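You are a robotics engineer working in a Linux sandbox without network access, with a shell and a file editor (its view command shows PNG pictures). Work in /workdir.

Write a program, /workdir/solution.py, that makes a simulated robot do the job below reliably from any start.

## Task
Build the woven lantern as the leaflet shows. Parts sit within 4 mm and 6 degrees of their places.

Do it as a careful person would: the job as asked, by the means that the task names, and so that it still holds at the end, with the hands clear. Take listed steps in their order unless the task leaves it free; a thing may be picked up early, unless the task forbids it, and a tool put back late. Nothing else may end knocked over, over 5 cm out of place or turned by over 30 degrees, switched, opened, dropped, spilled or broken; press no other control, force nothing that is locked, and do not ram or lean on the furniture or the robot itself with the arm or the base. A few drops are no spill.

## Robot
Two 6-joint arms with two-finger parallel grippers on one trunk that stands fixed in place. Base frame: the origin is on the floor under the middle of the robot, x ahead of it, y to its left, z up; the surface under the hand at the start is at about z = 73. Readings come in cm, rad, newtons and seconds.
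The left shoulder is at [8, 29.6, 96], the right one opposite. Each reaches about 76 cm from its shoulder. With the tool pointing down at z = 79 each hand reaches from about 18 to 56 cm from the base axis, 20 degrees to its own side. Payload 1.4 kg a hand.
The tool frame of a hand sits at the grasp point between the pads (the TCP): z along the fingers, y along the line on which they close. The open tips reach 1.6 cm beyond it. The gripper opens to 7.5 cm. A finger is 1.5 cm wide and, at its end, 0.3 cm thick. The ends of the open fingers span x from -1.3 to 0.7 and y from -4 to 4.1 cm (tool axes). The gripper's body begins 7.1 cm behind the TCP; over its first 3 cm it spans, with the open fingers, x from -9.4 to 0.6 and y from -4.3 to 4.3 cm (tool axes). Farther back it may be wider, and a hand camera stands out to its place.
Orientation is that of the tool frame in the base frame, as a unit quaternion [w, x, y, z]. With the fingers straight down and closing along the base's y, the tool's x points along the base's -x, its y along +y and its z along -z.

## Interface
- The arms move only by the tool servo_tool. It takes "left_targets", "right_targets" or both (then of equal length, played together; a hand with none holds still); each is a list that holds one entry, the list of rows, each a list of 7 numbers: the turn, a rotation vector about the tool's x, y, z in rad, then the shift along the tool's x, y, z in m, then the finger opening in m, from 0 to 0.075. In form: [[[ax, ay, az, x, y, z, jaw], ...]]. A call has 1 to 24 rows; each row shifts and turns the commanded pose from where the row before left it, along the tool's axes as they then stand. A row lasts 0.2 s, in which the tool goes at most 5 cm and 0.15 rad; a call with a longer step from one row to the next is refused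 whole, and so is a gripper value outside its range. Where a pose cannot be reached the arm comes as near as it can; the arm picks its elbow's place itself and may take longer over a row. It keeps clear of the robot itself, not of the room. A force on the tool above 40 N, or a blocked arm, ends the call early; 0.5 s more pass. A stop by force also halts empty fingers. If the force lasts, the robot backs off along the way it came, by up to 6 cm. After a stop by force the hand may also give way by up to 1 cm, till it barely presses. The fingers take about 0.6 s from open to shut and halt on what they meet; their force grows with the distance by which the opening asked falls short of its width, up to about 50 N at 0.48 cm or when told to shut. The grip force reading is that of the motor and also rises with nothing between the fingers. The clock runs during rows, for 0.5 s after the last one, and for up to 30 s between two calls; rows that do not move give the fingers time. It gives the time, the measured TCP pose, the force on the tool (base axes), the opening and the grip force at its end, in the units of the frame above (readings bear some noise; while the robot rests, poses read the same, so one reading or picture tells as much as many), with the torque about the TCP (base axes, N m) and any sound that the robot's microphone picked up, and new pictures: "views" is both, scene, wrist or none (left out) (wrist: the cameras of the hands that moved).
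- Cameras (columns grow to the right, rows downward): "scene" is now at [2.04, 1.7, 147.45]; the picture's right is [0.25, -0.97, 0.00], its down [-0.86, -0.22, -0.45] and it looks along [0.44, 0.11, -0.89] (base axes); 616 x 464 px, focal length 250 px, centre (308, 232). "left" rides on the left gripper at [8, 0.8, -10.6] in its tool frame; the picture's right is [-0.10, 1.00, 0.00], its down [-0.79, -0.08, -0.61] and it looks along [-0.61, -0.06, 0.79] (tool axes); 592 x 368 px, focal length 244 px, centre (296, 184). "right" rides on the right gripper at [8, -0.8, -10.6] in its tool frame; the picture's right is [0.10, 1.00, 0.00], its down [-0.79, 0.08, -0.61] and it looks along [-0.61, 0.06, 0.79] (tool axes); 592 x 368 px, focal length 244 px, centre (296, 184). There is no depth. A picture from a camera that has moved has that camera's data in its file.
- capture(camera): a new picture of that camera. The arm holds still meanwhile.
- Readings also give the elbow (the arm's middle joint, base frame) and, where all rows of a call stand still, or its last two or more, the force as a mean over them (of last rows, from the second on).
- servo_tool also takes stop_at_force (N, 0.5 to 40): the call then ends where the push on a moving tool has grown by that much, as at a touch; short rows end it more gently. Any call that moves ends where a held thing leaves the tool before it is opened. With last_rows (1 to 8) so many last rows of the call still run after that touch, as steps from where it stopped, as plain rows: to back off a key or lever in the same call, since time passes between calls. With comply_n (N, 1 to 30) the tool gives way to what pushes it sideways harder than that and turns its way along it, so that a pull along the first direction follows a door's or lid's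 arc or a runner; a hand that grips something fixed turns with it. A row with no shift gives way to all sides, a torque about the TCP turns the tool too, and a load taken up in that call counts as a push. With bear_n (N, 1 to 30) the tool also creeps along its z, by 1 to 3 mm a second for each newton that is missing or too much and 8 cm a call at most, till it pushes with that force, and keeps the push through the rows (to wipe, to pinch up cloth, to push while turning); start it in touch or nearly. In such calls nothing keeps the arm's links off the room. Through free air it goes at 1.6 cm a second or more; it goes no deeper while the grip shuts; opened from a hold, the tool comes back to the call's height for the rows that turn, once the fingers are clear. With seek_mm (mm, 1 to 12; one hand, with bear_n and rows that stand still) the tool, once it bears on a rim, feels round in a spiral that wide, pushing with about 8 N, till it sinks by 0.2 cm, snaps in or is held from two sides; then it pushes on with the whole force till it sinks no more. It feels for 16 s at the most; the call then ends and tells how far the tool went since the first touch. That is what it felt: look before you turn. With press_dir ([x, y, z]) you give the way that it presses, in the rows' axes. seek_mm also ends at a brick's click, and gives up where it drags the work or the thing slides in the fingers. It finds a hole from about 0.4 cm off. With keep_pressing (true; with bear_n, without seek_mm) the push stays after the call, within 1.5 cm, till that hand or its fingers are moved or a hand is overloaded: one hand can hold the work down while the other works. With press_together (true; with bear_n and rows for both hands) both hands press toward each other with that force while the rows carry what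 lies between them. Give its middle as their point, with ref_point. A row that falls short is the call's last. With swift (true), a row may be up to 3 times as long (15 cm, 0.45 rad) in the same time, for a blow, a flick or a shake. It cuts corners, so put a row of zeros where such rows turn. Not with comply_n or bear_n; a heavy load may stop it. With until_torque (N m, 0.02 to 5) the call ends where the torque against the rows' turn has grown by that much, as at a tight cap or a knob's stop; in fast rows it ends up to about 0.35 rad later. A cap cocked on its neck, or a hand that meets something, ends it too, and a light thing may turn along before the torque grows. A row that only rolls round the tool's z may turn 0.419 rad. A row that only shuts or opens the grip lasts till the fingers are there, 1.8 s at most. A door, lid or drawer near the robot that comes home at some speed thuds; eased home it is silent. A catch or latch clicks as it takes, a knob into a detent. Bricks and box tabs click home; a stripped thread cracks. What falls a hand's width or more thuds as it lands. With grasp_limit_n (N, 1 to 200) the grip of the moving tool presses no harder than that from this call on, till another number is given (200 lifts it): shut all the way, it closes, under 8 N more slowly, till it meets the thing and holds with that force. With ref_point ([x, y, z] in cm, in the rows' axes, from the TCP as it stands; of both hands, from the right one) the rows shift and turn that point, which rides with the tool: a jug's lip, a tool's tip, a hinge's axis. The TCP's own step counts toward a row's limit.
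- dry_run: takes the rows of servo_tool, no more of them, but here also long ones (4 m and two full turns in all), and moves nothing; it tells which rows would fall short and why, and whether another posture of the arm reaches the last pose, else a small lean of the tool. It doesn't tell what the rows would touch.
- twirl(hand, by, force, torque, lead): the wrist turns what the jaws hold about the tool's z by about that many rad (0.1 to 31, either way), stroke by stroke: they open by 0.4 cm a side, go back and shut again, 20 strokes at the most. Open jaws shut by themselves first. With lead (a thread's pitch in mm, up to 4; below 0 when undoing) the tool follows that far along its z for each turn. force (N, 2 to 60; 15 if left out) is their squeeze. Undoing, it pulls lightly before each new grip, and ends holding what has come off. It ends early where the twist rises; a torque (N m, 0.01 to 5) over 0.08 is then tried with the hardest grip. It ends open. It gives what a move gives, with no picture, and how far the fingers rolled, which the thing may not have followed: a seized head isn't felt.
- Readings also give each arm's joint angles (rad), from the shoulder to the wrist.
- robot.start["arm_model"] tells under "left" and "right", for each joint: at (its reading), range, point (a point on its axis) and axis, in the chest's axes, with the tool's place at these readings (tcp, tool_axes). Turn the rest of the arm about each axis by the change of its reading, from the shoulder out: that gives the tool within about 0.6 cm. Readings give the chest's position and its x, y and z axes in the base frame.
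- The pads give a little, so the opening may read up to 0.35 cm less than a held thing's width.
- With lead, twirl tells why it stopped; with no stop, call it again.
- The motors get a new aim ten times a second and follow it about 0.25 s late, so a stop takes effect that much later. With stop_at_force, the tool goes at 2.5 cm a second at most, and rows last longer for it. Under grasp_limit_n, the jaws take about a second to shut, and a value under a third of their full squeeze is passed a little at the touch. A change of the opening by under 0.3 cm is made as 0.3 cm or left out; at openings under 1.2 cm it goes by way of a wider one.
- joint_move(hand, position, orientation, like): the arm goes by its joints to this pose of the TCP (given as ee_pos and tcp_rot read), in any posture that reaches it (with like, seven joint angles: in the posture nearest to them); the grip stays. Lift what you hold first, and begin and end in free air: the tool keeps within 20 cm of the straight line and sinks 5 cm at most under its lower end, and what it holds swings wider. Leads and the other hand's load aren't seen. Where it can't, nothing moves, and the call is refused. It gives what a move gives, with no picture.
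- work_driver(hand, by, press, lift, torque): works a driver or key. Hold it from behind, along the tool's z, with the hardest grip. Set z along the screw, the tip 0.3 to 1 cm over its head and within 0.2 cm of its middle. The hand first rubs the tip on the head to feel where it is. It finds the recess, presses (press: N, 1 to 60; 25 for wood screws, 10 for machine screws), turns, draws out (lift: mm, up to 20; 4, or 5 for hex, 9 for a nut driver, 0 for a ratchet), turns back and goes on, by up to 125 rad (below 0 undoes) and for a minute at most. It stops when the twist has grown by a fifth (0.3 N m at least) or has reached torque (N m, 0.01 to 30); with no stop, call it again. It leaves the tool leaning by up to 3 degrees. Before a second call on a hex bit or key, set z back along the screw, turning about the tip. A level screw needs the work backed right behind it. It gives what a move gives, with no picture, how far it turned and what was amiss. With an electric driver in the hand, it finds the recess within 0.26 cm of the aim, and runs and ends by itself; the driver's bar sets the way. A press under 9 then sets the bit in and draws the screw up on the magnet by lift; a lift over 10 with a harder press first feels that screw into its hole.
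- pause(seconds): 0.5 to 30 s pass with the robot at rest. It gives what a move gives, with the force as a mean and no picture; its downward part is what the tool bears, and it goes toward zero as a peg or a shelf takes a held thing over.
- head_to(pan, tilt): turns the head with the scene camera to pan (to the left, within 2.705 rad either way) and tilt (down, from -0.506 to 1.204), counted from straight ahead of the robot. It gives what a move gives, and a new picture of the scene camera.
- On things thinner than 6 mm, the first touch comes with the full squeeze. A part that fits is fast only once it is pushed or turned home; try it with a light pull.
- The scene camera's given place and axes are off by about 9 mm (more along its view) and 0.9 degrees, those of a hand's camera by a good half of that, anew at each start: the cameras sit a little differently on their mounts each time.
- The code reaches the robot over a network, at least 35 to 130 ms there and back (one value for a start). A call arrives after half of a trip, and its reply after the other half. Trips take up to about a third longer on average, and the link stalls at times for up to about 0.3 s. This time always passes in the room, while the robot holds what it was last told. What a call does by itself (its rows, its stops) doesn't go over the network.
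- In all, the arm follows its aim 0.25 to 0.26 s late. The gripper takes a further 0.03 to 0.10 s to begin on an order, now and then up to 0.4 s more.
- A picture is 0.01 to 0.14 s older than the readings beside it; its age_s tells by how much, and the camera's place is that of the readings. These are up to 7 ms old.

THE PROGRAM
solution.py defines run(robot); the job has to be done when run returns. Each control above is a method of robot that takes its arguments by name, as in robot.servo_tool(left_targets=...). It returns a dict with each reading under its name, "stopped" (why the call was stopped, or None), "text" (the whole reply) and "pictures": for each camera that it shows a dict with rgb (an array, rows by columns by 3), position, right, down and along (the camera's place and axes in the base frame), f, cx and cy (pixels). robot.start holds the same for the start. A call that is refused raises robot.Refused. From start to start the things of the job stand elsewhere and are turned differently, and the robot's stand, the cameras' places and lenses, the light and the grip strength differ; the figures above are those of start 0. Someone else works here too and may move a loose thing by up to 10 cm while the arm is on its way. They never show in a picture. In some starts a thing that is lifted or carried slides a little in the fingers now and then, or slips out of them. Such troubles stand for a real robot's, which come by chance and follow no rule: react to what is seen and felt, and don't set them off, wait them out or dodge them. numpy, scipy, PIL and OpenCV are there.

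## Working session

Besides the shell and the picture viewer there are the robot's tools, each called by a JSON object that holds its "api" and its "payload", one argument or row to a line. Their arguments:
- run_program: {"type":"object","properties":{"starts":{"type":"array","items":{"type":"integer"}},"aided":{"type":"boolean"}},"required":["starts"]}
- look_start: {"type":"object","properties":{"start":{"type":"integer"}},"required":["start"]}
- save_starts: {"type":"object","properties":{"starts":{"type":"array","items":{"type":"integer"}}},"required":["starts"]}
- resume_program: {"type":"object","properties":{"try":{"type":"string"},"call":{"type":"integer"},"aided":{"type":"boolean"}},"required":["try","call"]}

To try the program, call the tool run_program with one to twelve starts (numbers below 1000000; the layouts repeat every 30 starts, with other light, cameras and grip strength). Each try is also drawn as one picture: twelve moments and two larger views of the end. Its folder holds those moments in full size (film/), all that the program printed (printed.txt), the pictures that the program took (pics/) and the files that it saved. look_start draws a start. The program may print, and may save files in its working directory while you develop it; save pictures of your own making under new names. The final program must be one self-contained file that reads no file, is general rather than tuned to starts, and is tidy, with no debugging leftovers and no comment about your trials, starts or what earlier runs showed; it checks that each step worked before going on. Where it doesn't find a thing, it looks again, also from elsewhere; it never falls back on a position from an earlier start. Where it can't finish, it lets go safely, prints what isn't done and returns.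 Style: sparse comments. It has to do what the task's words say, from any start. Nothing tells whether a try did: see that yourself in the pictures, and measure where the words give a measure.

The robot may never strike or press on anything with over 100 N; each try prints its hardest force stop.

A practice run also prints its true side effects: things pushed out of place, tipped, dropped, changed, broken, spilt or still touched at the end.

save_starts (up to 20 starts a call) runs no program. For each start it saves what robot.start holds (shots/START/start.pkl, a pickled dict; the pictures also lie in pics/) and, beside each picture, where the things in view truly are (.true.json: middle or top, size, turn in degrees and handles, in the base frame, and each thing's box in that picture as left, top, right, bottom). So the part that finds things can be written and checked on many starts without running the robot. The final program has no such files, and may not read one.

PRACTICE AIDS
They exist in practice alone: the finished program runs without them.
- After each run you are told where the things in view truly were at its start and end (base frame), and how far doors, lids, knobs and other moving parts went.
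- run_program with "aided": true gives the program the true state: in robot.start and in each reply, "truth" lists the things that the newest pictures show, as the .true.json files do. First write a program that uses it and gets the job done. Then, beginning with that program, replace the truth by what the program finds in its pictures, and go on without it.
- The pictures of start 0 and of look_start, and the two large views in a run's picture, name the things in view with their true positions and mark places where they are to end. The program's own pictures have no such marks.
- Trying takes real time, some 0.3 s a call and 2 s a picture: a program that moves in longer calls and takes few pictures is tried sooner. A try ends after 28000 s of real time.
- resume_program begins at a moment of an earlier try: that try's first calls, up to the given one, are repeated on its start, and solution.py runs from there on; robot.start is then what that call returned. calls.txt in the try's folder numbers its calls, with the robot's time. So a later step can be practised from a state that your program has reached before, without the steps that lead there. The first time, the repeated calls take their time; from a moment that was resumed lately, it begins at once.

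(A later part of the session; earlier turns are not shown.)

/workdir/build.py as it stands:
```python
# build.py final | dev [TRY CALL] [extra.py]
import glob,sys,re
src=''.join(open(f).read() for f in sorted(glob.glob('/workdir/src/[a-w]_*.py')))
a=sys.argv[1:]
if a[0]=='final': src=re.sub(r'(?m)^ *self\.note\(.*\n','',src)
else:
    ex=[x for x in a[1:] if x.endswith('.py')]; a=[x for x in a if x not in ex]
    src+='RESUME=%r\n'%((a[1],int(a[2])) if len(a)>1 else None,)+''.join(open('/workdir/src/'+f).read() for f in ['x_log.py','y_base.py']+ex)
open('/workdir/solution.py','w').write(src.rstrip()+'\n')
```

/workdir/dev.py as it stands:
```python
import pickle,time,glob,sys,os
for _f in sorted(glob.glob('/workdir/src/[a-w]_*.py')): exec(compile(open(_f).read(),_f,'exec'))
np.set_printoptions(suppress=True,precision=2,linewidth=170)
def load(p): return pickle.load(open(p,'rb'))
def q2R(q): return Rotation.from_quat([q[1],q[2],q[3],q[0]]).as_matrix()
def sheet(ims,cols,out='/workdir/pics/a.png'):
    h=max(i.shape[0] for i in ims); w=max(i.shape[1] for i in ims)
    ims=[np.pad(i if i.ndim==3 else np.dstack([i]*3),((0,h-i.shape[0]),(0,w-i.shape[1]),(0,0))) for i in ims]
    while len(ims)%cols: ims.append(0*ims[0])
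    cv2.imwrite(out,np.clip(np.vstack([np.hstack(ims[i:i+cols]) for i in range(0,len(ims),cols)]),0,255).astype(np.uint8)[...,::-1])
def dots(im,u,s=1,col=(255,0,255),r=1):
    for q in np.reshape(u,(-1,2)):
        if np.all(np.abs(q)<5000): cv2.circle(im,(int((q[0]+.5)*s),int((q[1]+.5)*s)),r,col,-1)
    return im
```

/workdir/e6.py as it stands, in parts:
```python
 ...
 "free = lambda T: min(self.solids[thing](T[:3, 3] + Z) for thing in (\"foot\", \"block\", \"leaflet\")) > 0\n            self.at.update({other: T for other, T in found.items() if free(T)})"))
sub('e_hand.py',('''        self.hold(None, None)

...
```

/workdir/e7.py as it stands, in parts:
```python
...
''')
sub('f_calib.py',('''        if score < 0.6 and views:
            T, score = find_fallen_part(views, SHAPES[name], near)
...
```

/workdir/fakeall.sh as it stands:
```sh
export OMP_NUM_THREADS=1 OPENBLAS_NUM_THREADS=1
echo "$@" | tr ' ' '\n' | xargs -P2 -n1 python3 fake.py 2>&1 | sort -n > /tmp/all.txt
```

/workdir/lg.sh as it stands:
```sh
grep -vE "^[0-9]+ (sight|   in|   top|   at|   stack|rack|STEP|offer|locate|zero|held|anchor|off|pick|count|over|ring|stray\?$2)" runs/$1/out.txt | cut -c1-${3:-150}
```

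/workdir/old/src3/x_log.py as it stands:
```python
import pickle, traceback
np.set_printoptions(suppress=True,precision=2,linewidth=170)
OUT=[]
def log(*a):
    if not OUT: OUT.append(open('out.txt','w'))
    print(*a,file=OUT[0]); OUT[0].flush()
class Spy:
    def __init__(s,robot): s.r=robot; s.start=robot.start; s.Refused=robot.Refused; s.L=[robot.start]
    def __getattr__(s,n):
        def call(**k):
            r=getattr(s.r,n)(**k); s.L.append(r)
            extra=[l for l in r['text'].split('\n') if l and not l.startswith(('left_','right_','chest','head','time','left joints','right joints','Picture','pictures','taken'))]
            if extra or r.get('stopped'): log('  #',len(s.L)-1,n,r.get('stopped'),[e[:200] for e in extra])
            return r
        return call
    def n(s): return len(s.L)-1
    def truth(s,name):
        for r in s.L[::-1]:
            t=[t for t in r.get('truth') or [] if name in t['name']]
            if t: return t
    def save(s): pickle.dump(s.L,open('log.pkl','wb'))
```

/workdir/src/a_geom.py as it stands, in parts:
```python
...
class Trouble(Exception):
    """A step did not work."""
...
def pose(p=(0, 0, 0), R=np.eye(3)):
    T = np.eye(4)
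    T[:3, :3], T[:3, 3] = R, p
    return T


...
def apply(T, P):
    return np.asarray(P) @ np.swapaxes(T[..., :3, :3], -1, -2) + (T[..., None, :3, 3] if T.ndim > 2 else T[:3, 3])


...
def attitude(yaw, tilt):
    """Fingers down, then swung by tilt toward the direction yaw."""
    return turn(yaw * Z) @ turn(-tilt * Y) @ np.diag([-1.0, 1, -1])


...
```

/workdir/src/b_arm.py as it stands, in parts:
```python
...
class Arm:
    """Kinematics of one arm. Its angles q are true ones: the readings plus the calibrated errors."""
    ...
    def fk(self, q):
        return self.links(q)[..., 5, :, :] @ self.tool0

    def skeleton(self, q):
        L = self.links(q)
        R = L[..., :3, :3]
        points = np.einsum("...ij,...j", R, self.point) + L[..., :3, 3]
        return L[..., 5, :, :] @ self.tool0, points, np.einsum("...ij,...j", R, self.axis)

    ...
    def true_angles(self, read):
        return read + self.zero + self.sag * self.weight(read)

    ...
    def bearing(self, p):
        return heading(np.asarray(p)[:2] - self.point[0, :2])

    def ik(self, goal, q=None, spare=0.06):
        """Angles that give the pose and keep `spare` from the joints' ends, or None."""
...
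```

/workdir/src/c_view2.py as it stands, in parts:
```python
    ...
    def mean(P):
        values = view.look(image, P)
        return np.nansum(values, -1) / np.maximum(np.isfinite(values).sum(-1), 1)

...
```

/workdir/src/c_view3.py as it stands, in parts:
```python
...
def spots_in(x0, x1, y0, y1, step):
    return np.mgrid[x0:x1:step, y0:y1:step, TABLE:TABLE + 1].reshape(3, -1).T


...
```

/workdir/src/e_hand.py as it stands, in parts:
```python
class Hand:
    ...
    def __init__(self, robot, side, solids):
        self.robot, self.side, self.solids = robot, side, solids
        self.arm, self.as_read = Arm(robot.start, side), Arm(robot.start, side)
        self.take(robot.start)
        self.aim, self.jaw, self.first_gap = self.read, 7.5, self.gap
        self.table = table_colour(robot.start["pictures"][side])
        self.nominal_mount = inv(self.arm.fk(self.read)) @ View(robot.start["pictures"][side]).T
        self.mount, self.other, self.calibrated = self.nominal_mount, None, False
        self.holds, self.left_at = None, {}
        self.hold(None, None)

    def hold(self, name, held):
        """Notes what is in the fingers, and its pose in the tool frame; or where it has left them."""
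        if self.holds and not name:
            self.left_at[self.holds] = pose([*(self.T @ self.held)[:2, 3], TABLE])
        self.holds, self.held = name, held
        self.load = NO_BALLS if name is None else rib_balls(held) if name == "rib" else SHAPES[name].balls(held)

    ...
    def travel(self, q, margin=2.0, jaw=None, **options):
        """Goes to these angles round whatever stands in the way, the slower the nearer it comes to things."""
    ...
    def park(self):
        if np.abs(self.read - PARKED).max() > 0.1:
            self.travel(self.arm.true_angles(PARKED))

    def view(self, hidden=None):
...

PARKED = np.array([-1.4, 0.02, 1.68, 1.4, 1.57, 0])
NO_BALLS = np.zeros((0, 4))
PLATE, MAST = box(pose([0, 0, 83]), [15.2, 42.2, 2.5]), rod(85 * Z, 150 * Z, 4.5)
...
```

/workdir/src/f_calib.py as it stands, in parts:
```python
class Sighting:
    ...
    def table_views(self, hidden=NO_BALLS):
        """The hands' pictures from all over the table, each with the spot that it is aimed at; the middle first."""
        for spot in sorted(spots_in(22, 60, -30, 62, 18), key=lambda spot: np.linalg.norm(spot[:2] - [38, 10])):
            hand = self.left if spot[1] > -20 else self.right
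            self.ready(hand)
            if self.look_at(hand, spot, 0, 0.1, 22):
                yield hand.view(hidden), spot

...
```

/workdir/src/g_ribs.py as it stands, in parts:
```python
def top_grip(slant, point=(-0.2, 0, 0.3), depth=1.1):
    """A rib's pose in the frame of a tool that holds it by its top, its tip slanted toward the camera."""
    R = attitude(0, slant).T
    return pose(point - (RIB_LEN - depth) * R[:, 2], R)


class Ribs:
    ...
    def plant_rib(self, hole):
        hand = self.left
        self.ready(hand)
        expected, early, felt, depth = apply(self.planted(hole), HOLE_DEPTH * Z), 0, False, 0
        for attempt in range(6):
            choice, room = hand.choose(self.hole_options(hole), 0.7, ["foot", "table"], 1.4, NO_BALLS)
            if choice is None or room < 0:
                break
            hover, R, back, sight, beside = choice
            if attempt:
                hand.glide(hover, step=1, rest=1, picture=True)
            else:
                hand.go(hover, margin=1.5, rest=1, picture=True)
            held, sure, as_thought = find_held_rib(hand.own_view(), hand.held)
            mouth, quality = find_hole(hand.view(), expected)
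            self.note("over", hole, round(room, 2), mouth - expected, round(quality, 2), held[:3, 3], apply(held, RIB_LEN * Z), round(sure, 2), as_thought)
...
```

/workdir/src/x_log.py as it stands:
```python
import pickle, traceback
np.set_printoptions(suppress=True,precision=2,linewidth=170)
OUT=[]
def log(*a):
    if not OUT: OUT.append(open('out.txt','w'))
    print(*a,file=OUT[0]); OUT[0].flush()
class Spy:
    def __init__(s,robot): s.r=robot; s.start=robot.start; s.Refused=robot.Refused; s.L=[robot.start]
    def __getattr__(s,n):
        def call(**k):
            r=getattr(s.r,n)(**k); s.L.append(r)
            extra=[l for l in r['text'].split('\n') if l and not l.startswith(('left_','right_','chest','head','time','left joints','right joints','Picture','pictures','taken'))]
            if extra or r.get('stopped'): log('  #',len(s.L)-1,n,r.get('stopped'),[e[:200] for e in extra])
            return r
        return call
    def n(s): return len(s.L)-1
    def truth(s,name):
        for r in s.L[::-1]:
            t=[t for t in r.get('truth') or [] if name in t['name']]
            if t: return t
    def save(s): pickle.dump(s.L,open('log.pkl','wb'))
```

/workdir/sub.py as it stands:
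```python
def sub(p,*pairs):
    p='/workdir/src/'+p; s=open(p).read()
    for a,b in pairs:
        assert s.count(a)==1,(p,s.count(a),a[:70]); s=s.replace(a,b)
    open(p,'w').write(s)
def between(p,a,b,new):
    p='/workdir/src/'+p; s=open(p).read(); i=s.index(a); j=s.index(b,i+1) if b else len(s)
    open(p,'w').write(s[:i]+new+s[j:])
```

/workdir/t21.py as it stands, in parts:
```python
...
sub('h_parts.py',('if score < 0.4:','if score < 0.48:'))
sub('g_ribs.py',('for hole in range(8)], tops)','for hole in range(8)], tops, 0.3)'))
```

View /workdir/runs/038_start89/film.png

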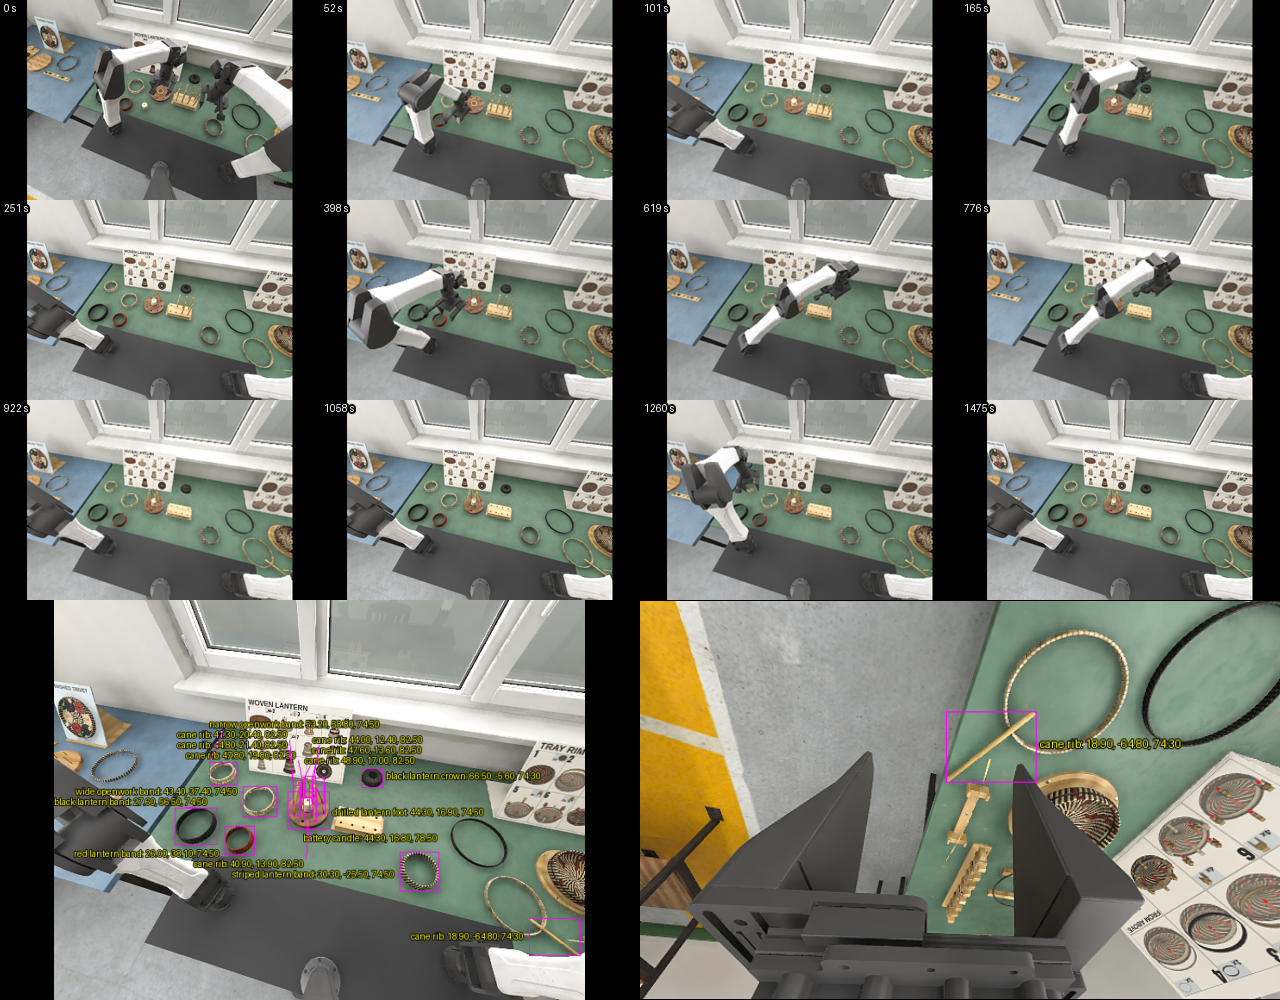

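```bash
cd /workdir; sed -n 60,171p src/c_view3.py; python3 - <<'E'
from dev import *
st=load('shots/0/start.pkl')
for side,s in (('left',1),('right',-1)):
    a=Arm(st,side); p=np.array([38,s*42,102.]); q=a.ik(pose(p,attitude(a.bearing(p),0))); print(np.round(q,2), a.fk(PARKED)[:3,3])
E
```

```text
}
STACK = list(SHAPES)[2:]


def spots_in(x0, x1, y0, y1, step):
    return np.mgrid[x0:x1:step, y0:y1:step, TABLE:TABLE + 1].reshape(3, -1).T


def matcher(view, tint):
    """A function that picks the spot where a thing of this tint best fills some points and leaves others bare."""
    def unlike(colour):
        amiss = colour - tint
        return 0.6 * np.maximum(np.abs(amiss.mean(-1)) - 0.12, 0) + 3 * np.maximum(amiss.std(-1) - 0.04, 0)

    in_the_way = view.thing * np.clip(1.5 - 6 * unlike(view.tint), 0.5, 1.5)
    image = np.dstack([np.isfinite(view.thing), view.thing, in_the_way, view.tint])
    image = np.pad(np.nan_to_num(image).astype(np.float32), ((1, 1), (1, 1), (0, 0)))

    def mean(P):
        u = np.clip(view.pixel(P) + 1.5, 0, np.array(image.shape[1::-1]) - 1).astype(int)
        means = image[u[..., 1], u[..., 0]].mean(1)
        return means[:, 1:] / np.maximum(means[:, :1], 0.01), np.minimum(means[:, 0] / 0.6, 1)

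    def best(spots, inside, outside):
        (filled, known), (bare, also_known) = mean(spots[:, None] + inside), mean(spots[:, None] + outside)
        score = (filled[:, 0] - bare[:, 1] - unlike(filled[:, 2:])) * known * also_known
        return score.max(), spots[score.argmax()]

    return best


def find_part(view, shape, near, reach):
    """The pose of a round part that lies close to a pose and leans like it, and how well it matches."""
    best, R, spot = matcher(view, shape.tint), near[:3, :3], near[:3, 3]
    for width in (reach, 1):
        spots = spot + spots_in(-width, width, -width, width, max(0.2, width / 25)) * [1, 1, 0]
        score, spot = best(spots, *(P @ R.T for P in shape.template((view.eye - spot) @ R)))
    T = fit_outline([view], pose(spot, R), shape.outline, (8, 5, 3), [1e-3] * 3 + [1, 1, 0.01])[0]
    T, _, quality = fit_outline([view], T, shape.outline, (3, 2), [0.005] * 3 + [0.3, 0.3, 0.1])
    if shape is SHAPES["candle"]:
        flame = view.look(view.cane / (view.rgb[..., 1] + 8), apply(T, 5.6 * Z + 0.2 * around(6)))
        quality -= np.clip(0.4 - 2 * np.nan_to_num(flame).max(), 0, 0.6)
    return pose(T[:3, 3], R), (score + quality) / 2


def find_fallen_part(views, shape, near, taken):
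    """The same for a part that may have toppled or lie on something; other parts lie at the taken places."""
    guesses, fits = [], [(near, 0)]
    for lean in (0, np.pi / 2) if shape is SHAPES["candle"] else (0, 0.15, 0.35):
        for axis, floor in itertools.product(around(12 if lean else 1), (TABLE, FOOT_TOP + 0.5)):
            guess = pose([*near[:2, 3], floor + shape.radius * np.sin(lean)], turn(lean * axis))
            guesses += [find_part(view, shape, guess, 11) for view in views[-2:]]
    free = lambda T: all(np.linalg.norm((T - other)[:2, 3]) > 3.5 for other in taken)
    for T, _ in sorted(guesses, key=lambda guess: -guess[1] * free(guess[0]))[:10]:
        T = fit_outline(views, T, shape.outline, (12, 8, 5, 3, 2), [0.15] * 3 + [1.5] * 3, shape.height / 2 * Z)[0]
        lean = np.arccos(T[2, 2]) if T[2, 2] < 0.995 else 0
        T[2, 3] = max(T[2, 3], TABLE + shape.radius * np.sin(lean))
        T[:3, :3] = turn(lean * level(heading(T[:3, 2]) + np.pi / 2))
        poses, scores = zip(*(find_part(view, shape, T, 0.2) for view in views))
        fits.append((poses[np.argmax(scores)], free(T) * np.mean(sorted(scores)[-2:])))
    return max(fits, key=lambda fit: fit[1])


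def find_held_part(view, shape, held):
    """A held part's pose in the tool frame, which is the view's frame, and the fit's quality."""
    def fit(reaches, tilt, shift):
        spread = [0.005, 0.012, 0.005, shift, 0.1, shift] if shape.radius < 3 else [tilt] * 3 + [shift] * 3
        return fit_outline([view], held, shape.outline, reaches, spread, shape.height / 2 * Z)[::2]

    near, far = fit((7, 4, 3, 3), 0.015, 0.3), fit((16, 10, 6, 4, 3, 3), 0.1, 1)
    return far if far[1] > near[1] + 0.15 else near


def search_table(view, names):
    """The poses of those parts that are seen; no two are given the same place."""
    matches, tile = [], spots_in(0, 12, 0, 12, 0.4) * [1, 1, 0]
    for name in names:
        best = matcher(view, SHAPES[name].tint)
        for corner in spots_in(14, 74, -54, 78, 12):
            inside, outside = SHAPES[name].template(view.eye - corner - [6, 6, 0])
            if len(inside) > 8:
                matches.append((*best(corner + tile, inside, outside), name))
    found = {}
    for score, spot, name in sorted(matches, key=lambda match: -match[0]):
        apart = all(np.linalg.norm(spot - T[:3, 3]) > SHAPES[other].radius for other, T in found.items())
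        if score > 0.6 and apart and name not in found:
            found[name] = pose(spot)
    return found


def search_rack(view):
    corners = np.sign(around(8)[1::2])
    border = np.vstack([line(a, b, 0.25) for a, b in zip(corners, np.roll(corners, 1, 0))])
    inside, outside = border * (RACK_BLOCK - 0.8) + 3 * Z, border * (RACK_PLATE + 1.5) + Z
    score, spot = matcher(view, (0.55, 0.22, 0.08))(spots_in(25, 65, -40, 40, 0.5), inside, outside)
    return pose([*spot[:2], RACK_TOP]) if score > 0.4 else None


def search_leaflet(view):
    """The leaflet's pose: the origin is in the middle of its lower edge, x toward its back."""
    up = np.linspace(1, 10, 10)[:, None] * LEAFLET_UP
    edges = (line(-20 * Y, 20 * Y, 1.2), Y, -LEAFLET_UP), (21 * Y + up, LEAFLET_UP, Y), (-21 * Y + up, LEAFLET_UP, -Y)
    P, along, out = (np.vstack([edge[i] + (i > 0) * 0 * edge[0] for edge in edges]) for i in range(3))
    best, spots, matches = matcher(view, (0.5, 0.3, 0.42)), spots_in(44, 72, -10, 55, 0.7), []
    for yaw in np.arange(-0.6, 0.61, 0.04):
        R = turn(yaw * Z)
        matches.append((*best(spots, (P - 0.9 * out) @ R.T, (P + 1.2 * out) @ R.T), R))
    score, spot, R = max(matches, key=lambda match: match[0])
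    outline = lambda *_: [(-view.red, 20, P, along, out)]
    return fit_outline([view], pose(spot, R), outline, (4, 3), [1e-4, 1e-4, 0.1, 1, 1, 1e-3])[0] if score > 0.4 else None

Traceback (most recent call last):
  File "<stdin>", line 4, in <module>
TypeError: unsupported operand type(s) for *: 'NoneType' and 'float'
```

```bash
cd /workdir; python3 - <<'E'
from dev import *
st=load('shots/0/start.pkl')
for side,s in (('left',1),('right',-1)):
    a=Arm(st,side); 
    for q in ([-1.4, 0.02, 1.68, 1.4, 1.57, 0],[-0.5,0.25,1.55,1.05,1.57,0],[-0.55,0.2,1.55,1.1,1.57,0]):
        T,P,A=a.skeleton(np.array(q)); print(side,q,np.round(T[:3,3],1),np.round(T[:3,2],2),np.round(apply(T,top_grip(0.5)[:3,3]),1),np.round(P[2],0))
print([ (s,np.round(a['foot']['centre'][:2])) for s,a in enumerate(load('lays.pkl'))][:30] if isinstance(load('lays.pkl'),list) else [np.round(a['foot']['centre'][:2]).tolist() for a in load('lays.pkl').values()])
E
```

```text
left [-1.4, 0.02, 1.68, 1.4, 1.57, 0] [ 10.1  53.9 101. ] [ 0.01  0.04 -1.  ] [ 8.9 46.6 85.5] [  6.  32. 122.]
left [-0.5, 0.25, 1.55, 1.05, 1.57, 0] [38.  47.5 97.6] [ 0.25  0.14 -0.96] [35.2 45.9 80.7] [ 13.  34. 122.]
left [-0.55, 0.2, 1.55, 1.1, 1.57, 0] [36.  48.3 99.2] [ 0.25  0.15 -0.96] [33.2 46.6 82.3] [ 12.  34. 122.]
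right [-1.4, 0.02, 1.68, 1.4, 1.57, 0] [ 10.1 -53.8 101. ] [ 0.01 -0.04 -1.  ] [  8.9 -46.6  85.5] [  6. -32. 122.]
right [-0.5, 0.25, 1.55, 1.05, 1.57, 0] [ 38.  -47.5  97.6] [ 0.25 -0.14 -0.96] [ 35.2 -45.9  80.7] [ 13. -34. 122.]
right [-0.55, 0.2, 1.55, 1.1, 1.57, 0] [ 36.  -48.3  99.2] [ 0.25 -0.15 -0.96] [ 33.2 -46.6  82.3] [ 12. -34. 122.]
[[29.0, 28.0], [33.0, 18.0], [50.0, 21.0], [42.0, 16.0], [44.0, 14.0], [45.0, 19.0], [42.0, 13.0], [41.0, 17.0], [35.0, 22.0], [40.0, 9.0], [45.0, 13.0], [42.0, 23.0], [47.0, 11.0], [47.0, 19.0], [28.0, 12.0], [41.0, 21.0], [27.0, 14.0], [43.0, 15.0], [52.0, 16.0], [36.0, 19.0], [42.0, 18.0], [44.0, 15.0], [44.0, 28.0], [52.0, 8.0], [49.0, 20.0], [33.0, 16.0], [46.0, 20.0], [46.0, 20.0], [32.0, 21.0], [44.0, 17.0]]
```

```bash
cd /workdir; cat > q.py <<'E'
from sub import *
sub('e_hand.py',
("""        if np.abs(self.read - PARKED).max() > 0.1:
            self.travel(self.arm.true_angles(PARKED))
""","""        \"\"\"Goes out of the way; with a load, only as far as the table lies under it.\"\"\"
        place = WAITING if self.holds else PARKED
        if np.abs(self.read - place).max() > 0.1:
            self.travel(self.arm.true_angles(place))
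"""),
("        self.holds, self.left_at = None, {}\n","        self.holds, self.left_at, self.slips = None, {}, []\n"),
("""            self.hold(None, None)
            raise Trouble(f"the {name} is not in the fingers")""","""            self.slips.append(apply(self.T, self.load[:, :3]).mean(0))
            self.hold(None, None)
            raise Trouble(f"the {name} is not in the fingers")"""))
sub('d_room.py',("PARKED = np.array([-1.4, 0.02, 1.68, 1.4, 1.57, 0])\n","PARKED, WAITING = np.array([[-1.4, 0.02, 1.68, 1.4, 1.57, 0], [-0.62, 0.12, 1.55, 1.18, 1.57, 0]])\n"))
sub('f_calib.py',
("""        \"\"\"The hands' pictures from all over the table, each with the spot that it is aimed at; the middle first.\"\"\"
        for spot in sorted(spots_in(22, 60, -30, 62, 18), key=lambda spot: np.linalg.norm(spot[:2] - [38, 10])):
""","""        \"\"\"The hands' pictures from all over the table, each with the spot that it is aimed at; the likeliest first.\"\"\"
        likely = np.array([self.foot[:3, 3], *self.left.slips, *self.right.slips])[:, :2]
        for spot in sorted(spots_in(22, 60, -66, 62, 18), key=lambda spot: np.linalg.norm(spot[:2] - likely, axis=1).min()):
"""))
sub('g_ribs.py',("            if choice is None or room < 0:\n","            if room < -0.3:\n"))
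E
python3 q.py; python3 - <<'E'
from dev import *
a=Arm(load('shots/0/start.pkl'),'right'); T=a.fk(WAITING); print(T[:3,3],apply(T,top_grip(.5)[:3,3]))
E
sed -n 1,152p src/c_view2.py
```

```text
def caneness(view):
    return np.clip((view.cane / (view.rgb[..., 1] + 8) - 0.05) / 0.17, 0, 1)


def cane_on_wood(view):
    """Tells cane from the foot's wood too, and in shadow."""
    yellow, warm = view.tint @ np.float32([-1, 2, -1]), view.tint @ np.float32([1, 0, -1])
    return np.prod(np.clip([3.5 * yellow + 1.3, 3 * warm - 0.4, view.red / 20 - 2], 0, 1), 0)


def rib_score(view, image, tops, tips):
    """How well ribs with these ends match the picture: along their length, at the top and at the tip."""
    down = unit(tips - tops)[..., None, :]
    tops, tips = tops[..., None, :], tips[..., None, :]

    def mean(P):
        values = view.look(image, P)
        return np.nansum(values, -1) / np.maximum(np.isfinite(values).sum(-1), 1)

    def facing(end, side):
        face = RIB_R * np.cross(side, down)
        return end + face * np.sign(np.sum(face * (view.eye - end), -1, keepdims=True))

    body = tops + down * np.linspace(0.5, np.linalg.norm(tips - tops, axis=-1).max() - 0.5, 16)[:, None]
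    side, steps = unit(np.cross(down, body - view.eye)), np.array([0.15, 0.35, 0.6])[:, None] * down
    length = sum(mean(body + 0.2 * s * side) - mean(body + 0.62 * s * side) for s in (-1, 1)) / 2
    top, tip = facing(tops, side[..., :1, :]), facing(tips, side[..., -1:, :])
    return length, mean(top + steps) - mean(top - steps), mean(tip - 2 * steps) - mean(tip + 2 * steps)


def rib_outline(shown, top=True):
    """The outline of a rib whose origin is its tip, from `shown` cm above the tip upward."""
    def outline(view, eye, reach):
        face = unit(eye * [1, 1, 0])
        side, out = np.cross(Z, face), level(heading(face) + np.linspace(-0.8, 0.8, 7))
        axis = np.linspace(shown + 0.6, RIB_LEN - 2.5, 30)[:, None] * Z
        for s in (-1, 1):
            yield view.cane, 8, axis + s * RIB_R * side, Z + 0 * axis, -s * side + 0 * axis
        if top:
            yield view.rgb[..., 2], 12, (RIB_R - 0.07) * out + RIB_LEN * Z, np.cross(Z, out), Z + 0 * out
    return outline


def upright(tip, top, like=np.eye(3)):
    """The pose of a rib from its ends, turned as little as may be from the axes `like`."""
    up = unit(top - tip)
    axis = np.cross(like[:, 2], up)
    return pose(tip, turn(unit(axis + 1e-12) * np.arctan2(np.linalg.norm(axis), like[:, 2] @ up)) @ like)


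def fit_rib(views, guess, outline, *how):
    T, _, quality = fit_outline(views, guess, outline, *how)
    return upright(T[:3, 3], apply(T, Z), guess[:3, :3]), quality


def find_standing_rib(view, rib, reach=1.4):
    """The pose of a rib whose tip is known, as at the bottom of a hole, and how sure that is."""
    lean = np.mgrid[-reach:reach + 0.01:0.07, -reach:reach + 0.01:0.07].reshape(2, -1).T
    tip, tops = rib[:3, 3], apply(rib, np.c_[lean, np.full(len(lean), RIB_LEN)])
    length, top, _ = rib_score(view, caneness(view), tops, (tops + tip) / 2)
    best = np.argmax(length + top - 0.3 * np.linalg.norm(lean, axis=1))
    guess = upright(tip, tops[best], rib[:3, :3])
    T = fit_rib([view], guess, rib_outline(5), (4, 3, 2), [0.02] * 3 + [0.1, 0.1, 0.01])[0]
    return T, min(length[best] + top[best], 2 * length[best] + 0.5)


def find_end_face(view, rib):
    """How far a held rib's top lies beyond where it is thought: there the yellow cane turns grey."""
    slides = np.arange(-1.9, 1.9, 0.03)
    front = 0.95 * RIB_R * level(heading(apply(inv(rib), view.eye)) + np.array([[-0.4], [0], [0.4]]))
    red, blue = (view.look(view.rgb[..., k], apply(rib, front + (RIB_LEN + slides[:, None]) * Z)).mean(0) for k in (0, 2))
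    greyer, lighter = (v[10:] - v[:-10] for v in (np.log((blue + 10) / (red + 10)), np.log(blue + 20)))
    edge = greyer + 0.7 * np.maximum(lighter, 0) > 0.13 + 1.5 / (blue[:-10] + 10)
    return slides[10 + edge.argmax()] if edge.any() else np.nan


def find_held_rib(view, held):
    """A rib's pose in the tool frame, which is the view's; the fit's quality; whether its top is as `held` has it."""
    slide, image = find_end_face(view, held), cane_on_wood(view)
    swing, across = np.mgrid[-0.3:0.3:0.008, -0.02:0.021:0.008].reshape(2, -1)
    up = Rotation.from_rotvec(np.c_[across, swing, 0 * swing]).apply(held[:3, 2])
    pivot = (RIB_LEN - 1) * Z
    tops = apply(held, pivot) + (1 + np.nan_to_num(slide)) * up
    length, _, tip = rib_score(view, image, tops, tops - RIB_LEN * up)
    best = np.argmax(length + tip - 0.5 * np.abs(swing))
    T = upright(tops[best] - RIB_LEN * up[best], tops[best], held[:3, :3])
    out = level(heading(apply(inv(T), view.eye)) + np.r_[np.linspace(-1.1, 1.1, 11), [-np.pi / 2, np.pi / 2] * 6])
    heights = np.r_[[0.1] * 11, np.linspace(0.6, 3, 12)][:, None]
    edges = (RIB_R - 0.03) * out + heights * Z, np.where(heights > 0.1, Z, np.cross(Z, out)), out
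    for shown, least, reaches in ((image, 0.1, (3, 2)), (np.dstack([view.rgb, 60 * image]), 8, (1.5, 1.5))):
        outline = lambda *_: [(-shown, least, *edges)]
        T, quality = fit_rib([view], T, outline, reaches, [0.01] * 3 + [1e-3] * 3, pivot)
    return T, min(quality, tip[best]), abs(slide) < 0.75


def find_offered_rib(views, rib):
    """The pose of a rib that the other hand holds out, from pictures of its free end, and how sure that is."""
    images = [caneness(view) for view in views]

    def scores(tops):
        return np.mean([rib_score(view, image, tops, tops - 5 * rib[:3, 2]) for view, image in zip(views, images)], 0)

    tops = apply(rib, np.mgrid[-2.5:2.51:0.12, -2.5:2.51:0.12, 0:1].reshape(3, -1).T + (RIB_LEN - 1.5) * Z)
    tops = tops[scores(tops)[0].argmax()] + np.arange(-1, 4, 0.1)[:, None] * rib[:3, 2]
    length, top, _ = scores(tops)
    best = np.argmax(length + top)
    guess = shifted(rib, tops[best] - apply(rib, RIB_LEN * Z))
    T = fit_rib(views, guess, rib_outline(8, False), (6, 4, 3, 2), [0.05] * 3 + [0.3] * 3, (RIB_LEN - 1) * Z)[0]
    return T @ pose(((tops[best] - apply(T, RIB_LEN * Z)) @ T[:3, 2]) * Z), length[best] + top[best]


def search_lying_rib(view, near, reach):
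    """The best line of cane near a place: its match, and its ends as if it lay on the table."""
    steps, image, lines = np.arange(-reach - 10, reach + 10, 0.2), cane_on_wood(view).astype(np.float32), []
    grid = np.stack(np.meshgrid(steps, steps, [0]), -1)[:, :, 0]
    for yaw in np.arange(0, np.pi, 0.03):
        P = [*near[:2], TABLE + RIB_R] + grid @ turn(yaw * Z).T
        flat = cv2.remap(image, view.pixel(P).astype(np.float32), None, cv2.INTER_LINEAR, borderValue=np.nan)
        ridge = np.fmax((flat + np.roll(flat, 1, 0)) / 2 - np.maximum(np.roll(flat, 5, 0), np.roll(flat, -4, 0)), 0)
        score = cv2.blur(ridge, (int(RIB_LEN / 0.2), 1)) * (np.linalg.norm(grid, axis=-1) < reach) * (P[..., 0] > 12)
        lines.append((score.max(), P.reshape(-1, 3)[score.argmax()] + np.outer([-0.5, 0.5], RIB_LEN * level(yaw))))
    return max(lines, key=lambda found: found[0])


def find_lying_rib(views, near):
    """The pose of a rib that lies or leans near a place, from pictures from several sides, and its match."""
    scores, ends = zip(*(search_lying_rib(view, near, 7) for view in views))
    planes = [(score * unit(np.cross(*(pair - view.eye))), view.eye) for view, score, pair in zip(views, scores, ends)]
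    first = ends[np.argmax(scores)]

    def misses(x):
        pair = x.reshape(2, 3)
        return np.r_[np.ravel([(pair - eye) @ normal for normal, eye in planes]), 0.02 * (pair - first).ravel()]

    tip, top = least_squares(misses, first.ravel(), loss="soft_l1", f_scale=0.05).x.reshape(2, 3)
    up, half = unit(top - tip), RIB_LEN / 2
    middles = (tip + top) / 2 + np.arange(-6, 6, 0.1)[:, None] * up
    matches = [rib_score(view, cane_on_wood(view), middles + half * up, middles - half * up) for view in views]
    length, *at_ends = np.mean(matches, 0)
    best = np.argmax(4 * length + sum(at_ends))
    return upright(middles[best] - half * up, middles[best] + half * up), min(np.median(scores), 1.3 * length[best])


def find_hole(view, hole):
    grid = hole + np.mgrid[-1:1.01:0.1, -1:1.01:0.1, 0:1].reshape(3, -1).T[:, None]
    contrast = np.nanmean(np.nan_to_num(view.look(view.red, grid + 0.7 * around(12)), nan=100), 1)
    contrast -= np.nan_to_num(view.look(view.red, grid + 0.25 * around(6)), nan=255).mean(1)
    outline = lambda *_: [(view.red, 25, *rim(np.zeros(3), HOLE_R, 24))]
    T, _, quality = fit_outline([view], pose(grid[contrast.argmax(), 0]), outline, (3, 2, 2), [1e-4] * 3 + [0.3, 0.3, 1e-3])
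    return T[:3, 3], quality

Traceback (most recent call last):
  File "/workdir/q.py", line 15, in <module>
    sub('d_room.py',("PARKED = np.array([-1.4, 0.02, 1.68, 1.4, 1.57, 0])\n","PARKED, WAITING = np.array([[-1.4, 0.02, 1.68, 1.4, 1.57, 0], [-0.62, 0.12, 1.55, 1.18, 1.57, 0]])\n"))
    ~~~^^^^^^^^^^^^^^^^^^^^^^^^^^^^^^^^^^^^^^^^^^^^^^^^^^^^^^^^^^^^^^^^^^^^^^^^^^^^^^^^^^^^^^^^^^^^^^^^^^^^^^^^^^^^^^^^^^^^^^^^^^^^^^^^^^^^^^^^^^^^^^^^^^^^^^^^^^^^^^^^^^^^^^^^^^^^^^
  File "/workdir/sub.py", line 4, in sub
    assert s.count(a)==1,(p,s.count(a),a[:70]); s=s.replace(a,b)
           ^^^^^^^^^^^^^
AssertionError: ('/workdir/src/d_room.py', 0, 'PARKED = np.array([-1.4, 0.02, 1.68, 1.4, 1.57, 0])\n')
Traceback (most recent call last):
  File "<stdin>", line 2, in <module>
NameError: name 'WAITING' is not defined
```

```bash
cd /workdir; grep -n "^PARKED" src/*.py; cat > q.py <<'E'
from sub import *
import glob,os
f=[os.path.basename(p) for p in glob.glob('src/*.py') if '\nPARKED =' in '\n'+open(p).read()][0]
sub(f,("PARKED = np.array([-1.4, 0.02, 1.68, 1.4, 1.57, 0])","PARKED, WAITING = np.array([[-1.4, 0.02, 1.68, 1.4, 1.57, 0], [-0.62, 0.12, 1.55, 1.18, 1.57, 0]])"))
sub('f_calib.py',
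("""        \"\"\"The hands' pictures from all over the table, each with the spot that it is aimed at; the middle first.\"\"\"
        for spot in sorted(spots_in(22, 60, -30, 62, 18), key=lambda spot: np.linalg.norm(spot[:2] - [38, 10])):
""","""        \"\"\"The hands' pictures from all over the table, each with the spot that it is aimed at; the likeliest first.\"\"\"
        likely = np.array([self.foot[:3, 3], *self.left.slips, *self.right.slips])[:, :2]
        for spot in sorted(spots_in(22, 60, -66, 62, 18), key=lambda spot: np.linalg.norm(spot[:2] - likely, axis=1).min()):
"""))
sub('g_ribs.py',("            if choice is None or room < 0:\n","            if room < -0.3:\n"))
E
python3 q.py; grep -n "slips" src/*.py | cut -c1-120; head -3 src/d_room.py; python3 - <<'E'
from dev import *
a=Arm(load('shots/0/start.pkl'),'right'); T=a.fk(WAITING); print(T[:3,3],apply(T,top_grip(.5)[:3,3]))
E
```

```text
src/e_hand.py:209:PARKED = np.array([-1.4, 0.02, 1.68, 1.4, 1.57, 0])
src/e_hand.py:12:        self.holds, self.left_at, self.slips = None, {}, []
src/e_hand.py:25:            self.slips.append(apply(self.T, self.load[:, :3]).mean(0))
src/f_calib.py:27:        likely = np.array([self.foot[:3, 3], *self.left.slips, *self.right.slips])[:, :2]
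src/g_ribs.py:297:        """Pushes a rib's top to its place with one finger, which slips in beside it from within the c
def rod(a, b, radius):
    def distance(P):
        u = np.clip(np.sum((P - a) * (b - a), -1) / np.sum((b - a) ** 2, -1), 0, 1)
[ 32.74 -49.06 101.5 ] [ 30.11 -47.17  84.64]
```

```bash
cd /workdir
python3 build.py dev; bash fakeall.sh 1 14; cat /tmp/all.txt
```

```text
1 cand:t50 H3 tight0.5 H tight0.5 H tight0.4 9.2 V(19/32/37,-72/32/37) 7.2 5.4 3.4 1.4 S1.8 S1.8 S1.8 S1.9 S1.9 S2.0 S2.0 S1.8 ferry-r-crow(33,-1) 0.2 79s
14 cand:t-38 ferry-r-cand(33,-10) H3 tight0.4 H tight0.4 H tight0.4 9.2 V(3/32/37,-88/32/37) 7.0 ferry-r-stri(27,-22) 5.4 3.4 red :t-11 1.8 S1.8 S1.7 S1.8 S1.9 S1.9 S1.9 S1.9 S1.9 0.2 111s
```

{"api": "run_program", "payload": {
  "starts": [89,121],
  "aided": true
}}

```text
start 89: the program ran to its end; ended at 530 s after 276 calls; force stops 1, the hardest at 40 N; side effects: lantern band1 is still touched; picture: runs/039_start89/film.png
truly, at the start (base frame, cm): drilled lantern foot middle [44.3, 16.9, 74.5], turned -50.0 degrees; battery candle middle [28.8, 23.5, 76.3], turned -90.0 degrees; cane rib middle [40.5, 3.3, 82.5], turned 90.0 degrees; cane rib middle [40.5, -0.9, 82.5], turned 90.0 degrees; cane rib middle [40.5, -5.1, 82.5], turned 90.0 degrees; cane rib middle [40.5, -9.3, 82.5], turned 90.0 degrees; cane rib middle [45.5, 3.3, 82.5], turned 90.0 degrees; cane rib middle [45.5, -0.9, 82.5], turned 90.0 degrees; cane rib middle [45.5, -5.1, 82.5], turned 90.0 degrees; cane rib middle [45.5, -9.3, 82.5], turned 90.0 degrees; black lantern band middle [27.6, 56.5, 74.5], turned -114.0 degrees; wide openwork band middle [43.4, 37.4, 74.5], turned -8.0 degrees; striped lantern band middle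 [30.3, -25.5, 74.5], turned 170.0 degrees; narrow openwork band middle [53.2, 58.8, 74.5], turned -99.0 degrees; red lantern band middle [26.0, 38.1, 74.5], turned 171.0 degrees; black lantern crown middle [66.5, -5.6, 74.3], turned 86.0 degrees
truly, at the end (base frame, cm): drilled lantern foot middle [37.6, 42.6, 74.5], turned -120.0 degrees; battery candle middle [37.5, 42.5, 78.5], turned -161.0 degrees; cane rib middle [38.9, 38.2, 82.5], turned 25.0 degrees; cane rib middle [35.5, 38.4, 82.5], turned 58.0 degrees; cane rib middle [33.2, 41.0, 82.5], turned 43.0 degrees; cane rib middle [33.4, 44.5, 82.5], turned 70.0 degrees; cane rib middle [41.2, 39.9, 82.5], turned 49.0 degrees; cane rib middle [40.3, 46.3, 82.5], turned 48.0 degrees; cane rib middle [37.0, 57.1, 76.1], turned -4.0 degrees; black lantern band middle [35.0, 59.5, 76.0], turned -136.0 degrees; wide openwork band middle [49.5, 51.2, 74.5], turned -34.0 degrees; striped lantern band middle [30.3, -25.5, 74.5], turned 170.0 degrees; narrow openwork band middle [55.5, 62.1, 74.5], turned -93.0 degrees; red lantern band middle [25.0, 38.6, 74.5], turned 177.0 degrees; black lantern crown middle [66.5, -5.6, 74.3], turned 86.0 degrees; cream bead middle [30.5, 96.0, 74.7], turned 90.0 degrees
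EXC

start 121: the program ran to its end; ended at 280 s after 121 calls; force stops 0; side effects: none; picture: runs/039_start121/film.png
truly, at the start (base frame, cm): drilled lantern foot middle [32.6, 18.0, 74.5], turned 102.0 degrees; battery candle middle [60.2, -5.9, 76.3], turned -19.0 degrees; cane rib middle [45.5, -1.7, 82.5], turned 90.0 degrees; cane rib middle [45.5, -5.9, 82.5], turned 90.0 degrees; cane rib middle [45.5, -10.1, 82.5], turned 90.0 degrees; cane rib middle [45.5, -14.3, 82.5], turned 90.0 degrees; cane rib middle [50.5, -1.7, 82.5], turned 90.0 degrees; cane rib middle [50.5, -5.9, 82.5], turned 90.0 degrees; cane rib middle [50.5, -10.1, 82.5], turned 90.0 degrees; cane rib middle [50.5, -14.3, 82.5], turned 90.0 degrees; wide openwork band middle [46.7, 36.7, 74.5], turned -89.0 degrees; striped lantern band middle [32.7, -8.8, 74.5], turned -103.0 degrees; narrow openwork band middle [49.7, 57.6, 74.5], turned -85.0 degrees; red lantern band middle [31.2, 36.7, 74.5], turned -165.0 degrees; black lantern crown middle [53.0, -25.8, 74.3], turned 101.0 degrees
truly, at the end (base frame, cm): drilled lantern foot middle [32.7, 18.0, 74.5], turned 102.0 degrees; battery candle middle [32.8, 18.0, 78.5], turned 12.0 degrees; cane rib middle [47.4, 17.7, 73.4], turned 159.0 degrees; cane rib middle [45.5, -5.9, 82.5], turned 90.0 degrees; cane rib middle [45.5, -10.1, 82.5], turned 90.0 degrees; cane rib middle [45.5, -14.3, 82.5], turned 90.0 degrees; cane rib middle [50.5, -1.7, 82.5], turned 90.0 degrees; cane rib middle [50.5, -5.9, 82.5], turned 90.0 degrees; cane rib middle [50.5, -10.1, 82.5], turned 90.0 degrees; cane rib middle [50.5, -14.3, 82.5], turned 90.0 degrees; black lantern band middle [30.9, 56.0, 74.5], turned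 62.0 degrees; wide openwork band middle [46.7, 36.7, 74.5], turned -89.0 degrees; striped lantern band middle [32.7, -8.8, 74.5], turned -103.0 degrees; narrow openwork band middle [49.7, 57.6, 74.5], turned -85.0 degrees; red lantern band middle [31.2, 36.7, 74.5], turned -165.0 degrees; black lantern crown middle [53.0, -25.8, 74.3], turned 101.0 degrees
Not finished: the rib that is held out is not to be seen. Ribs missing: 8; parts missing: black band, wide openwork band, striped band, narrow openwork band, red band, crown.
```

```bash
cd /workdir; bash lg.sh 039_start89 '|survey' 260 | tail -32; echo; grep -vE "sight|survey" runs/039_start121/out.txt | awk '$1>=28 || $1=="#"' | cut -c1-200 | head -50
```

```text
271 set down left black band [33. 59. 73.]
  # 272 servo_tool None ['stops so far: 1, the hardest at 40 N']
  # 273 servo_tool None ['stops so far: 1, the hardest at 40 N']
  # 274 servo_tool None ['stops so far: 1, the hardest at 40 N']
  # 275 servo_tool None ['stops so far: 1, the hardest at 40 N']
  # 276 servo_tool None ['stops so far: 1, the hardest at 40 N']
Traceback (most recent call last):
  File "solution.py", line 2045, in run
    try: final_run(robot)
         ~~~~~~~~~^^^^^^^
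  File "solution.py", line 1991, in run
    job.build()
    ~~~~~~~~~^^
  File "solution.py", line 1949, in build
    self.attempt(self.add_ring, name)
    ~~~~~~~~~~~~^^^^^^^^^^^^^^^^^^^^^
  File "solution.py", line 2030, in attempt
    return _attempt(s,step,*args)
  File "solution.py", line 1957, in attempt
    self.recover()
    ~~~~~~~~~~~~^^
  File "solution.py", line 1971, in recover
    self.set_down(hand)
    ~~~~~~~~~~~~~^^^^^^
  File "solution.py", line 1788, in set_down
    hand.settle(tool, 0.2, hand.held[:3, 3])
    ~~~~~~~~~~~^^^^^^^^^^^^^^^^^^^^^^^^^^^^^
  File "solution.py", line 1027, in settle
    self.note("rests", apply(goal, point) - apply(self.T, point), self.force)
    ^^^^^^^^^
AttributeError: 'Hand' object has no attribute 'note'


28    in 0.15 0.1 [-0.11  0.04  0.  ] -0.5
29    in -0.1 -0.01 [ 0.06 -0.08  0.  ] 0.7
30    in -0.35 -0.25 [0.08 0.02 0.  ] 0.3
31    in -0.6 -0.47 [-0.02 -0.07 -0.  ] -0.2
32    in -0.85 -0.82 [-0.01 -0.01 -0.  ] 0.2
33    in -1.1 -1.02 [-0.    0.06  0.  ] 0.4
34    in -1.35 -1.13 [ 0.03 -0.04  0.  ] 4.7
37 candle [0.14 0.01 0.24] 0.64
37 STEP add_rib
39 rack left 3 [-0.28  0.54 18.09] 1.707018955380968
44 over 7 6.71 [ 0.14  0.03 -0.  ] 1.0 [ 5.01  0.04 14.85] [-1.14 -0.01 -2.17] 0.83 False
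46    in 1.6 1.56 [ 0.3  -0.57  0.09] 13.0
47    in 1.6 1.62 [ 0.39 -0.46  0.1 ] 11.7
48    in 1.6 1.61 [ 0.35 -0.53  0.1 ] 8.8
49    in 1.6 1.68 [ 0.49 -0.49  0.11] 6.8
50    in 1.6 1.58 [ 0.25 -0.42  0.07] 8.1
51    in 1.6 1.63 [ 0.3  -0.3   0.07] 5.3
52    in 1.6 1.67 [ 0.12 -0.06  0.02] 4.9
53    in 1.25 1.56 [0.05 0.06 0.  ] 14.0
54    in 0.9 1.42 [ 0.12 -0.14  0.03] 21.2
55    in 0.55 1.11 [ 0.07 -0.24  0.03] 22.6
56    in 0.2 0.93 [ 0.63 -1.08  0.19] 24.9
57    in -0.15 0.79 [ 0.72 -1.31  0.22] 23.0
59 felt 0.7892041278358966
61    in 0.76 0.93 [-0.02 -0.03 -0.  ] 5.1
62    in 0.41 0.77 [ 0.16 -0.32  0.05] 10.5
63    in 0.41 0.83 [ 0.31 -0.28  0.07] 9.2
64    in 0.41 0.82 [ 0.29 -0.27  0.06] 8.3
65    in 0.41 0.86 [ 0.34 -0.26  0.07] 5.3
66    in 0.41 0.82 [ 0.36 -0.16  0.06] 8.1
67    in 0.41 0.81 [ 0.25 -0.21  0.05] 5.8
68    in 0.41 0.81 [ 0.3  -0.14  0.05] 6.2
69    in 0.41 0.83 [ 0.24 -0.22  0.05] 6.4
70    in 0.06 0.74 [ 0.24 -0.25  0.06] 14.5
71    in -0.29 0.63 [ 0.53 -0.73  0.14] 17.2
74 over 7 5.55 [1.03 0.65 0.  ] 0.25 [ 7.7  -0.15 14.65] [-0.85 -0.   -1.31] 0.3 False
74 TROUBLE add_rib Trouble('a hole of the foot is not in its place')
81 zero [-0.09 -0.12  0.34 -0.43  2.39  0.67] [0.03 0.34 0.41] 0.7851851609764814
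86 offer left [-1.76  1.58  0.4 ] [-0.03  0.   -0.09] 0.7833962858382796
86 TROUBLE add_rib Trouble('the rib that is held out is not to be seen')
93 offer left [-1.76  1.6   0.42] [-0.03  0.   -0.1 ] 0.7430489308374209
93 TROUBLE add_rib Trouble('the rib that is held out is not to be seen')
100 offer left [-1.57  1.47  0.37] [-0.03  0.   -0.11] 0.767990106722789
100 TROUBLE add_rib Trouble('the rib that is held out is not to be seen')
107 offer left [-1.74  1.46  0.44] [-0.03  0.   -0.08] 0.7827460725615434
107 TROUBLE add_rib Trouble('the rib that is held out is not to be seen')
114 offer left [-1.17  1.53  0.54] [-0.04  0.   -0.05] 0.789886556505466
114 TROUBLE add_rib Trouble('the rib that is held out is not to be seen')
```

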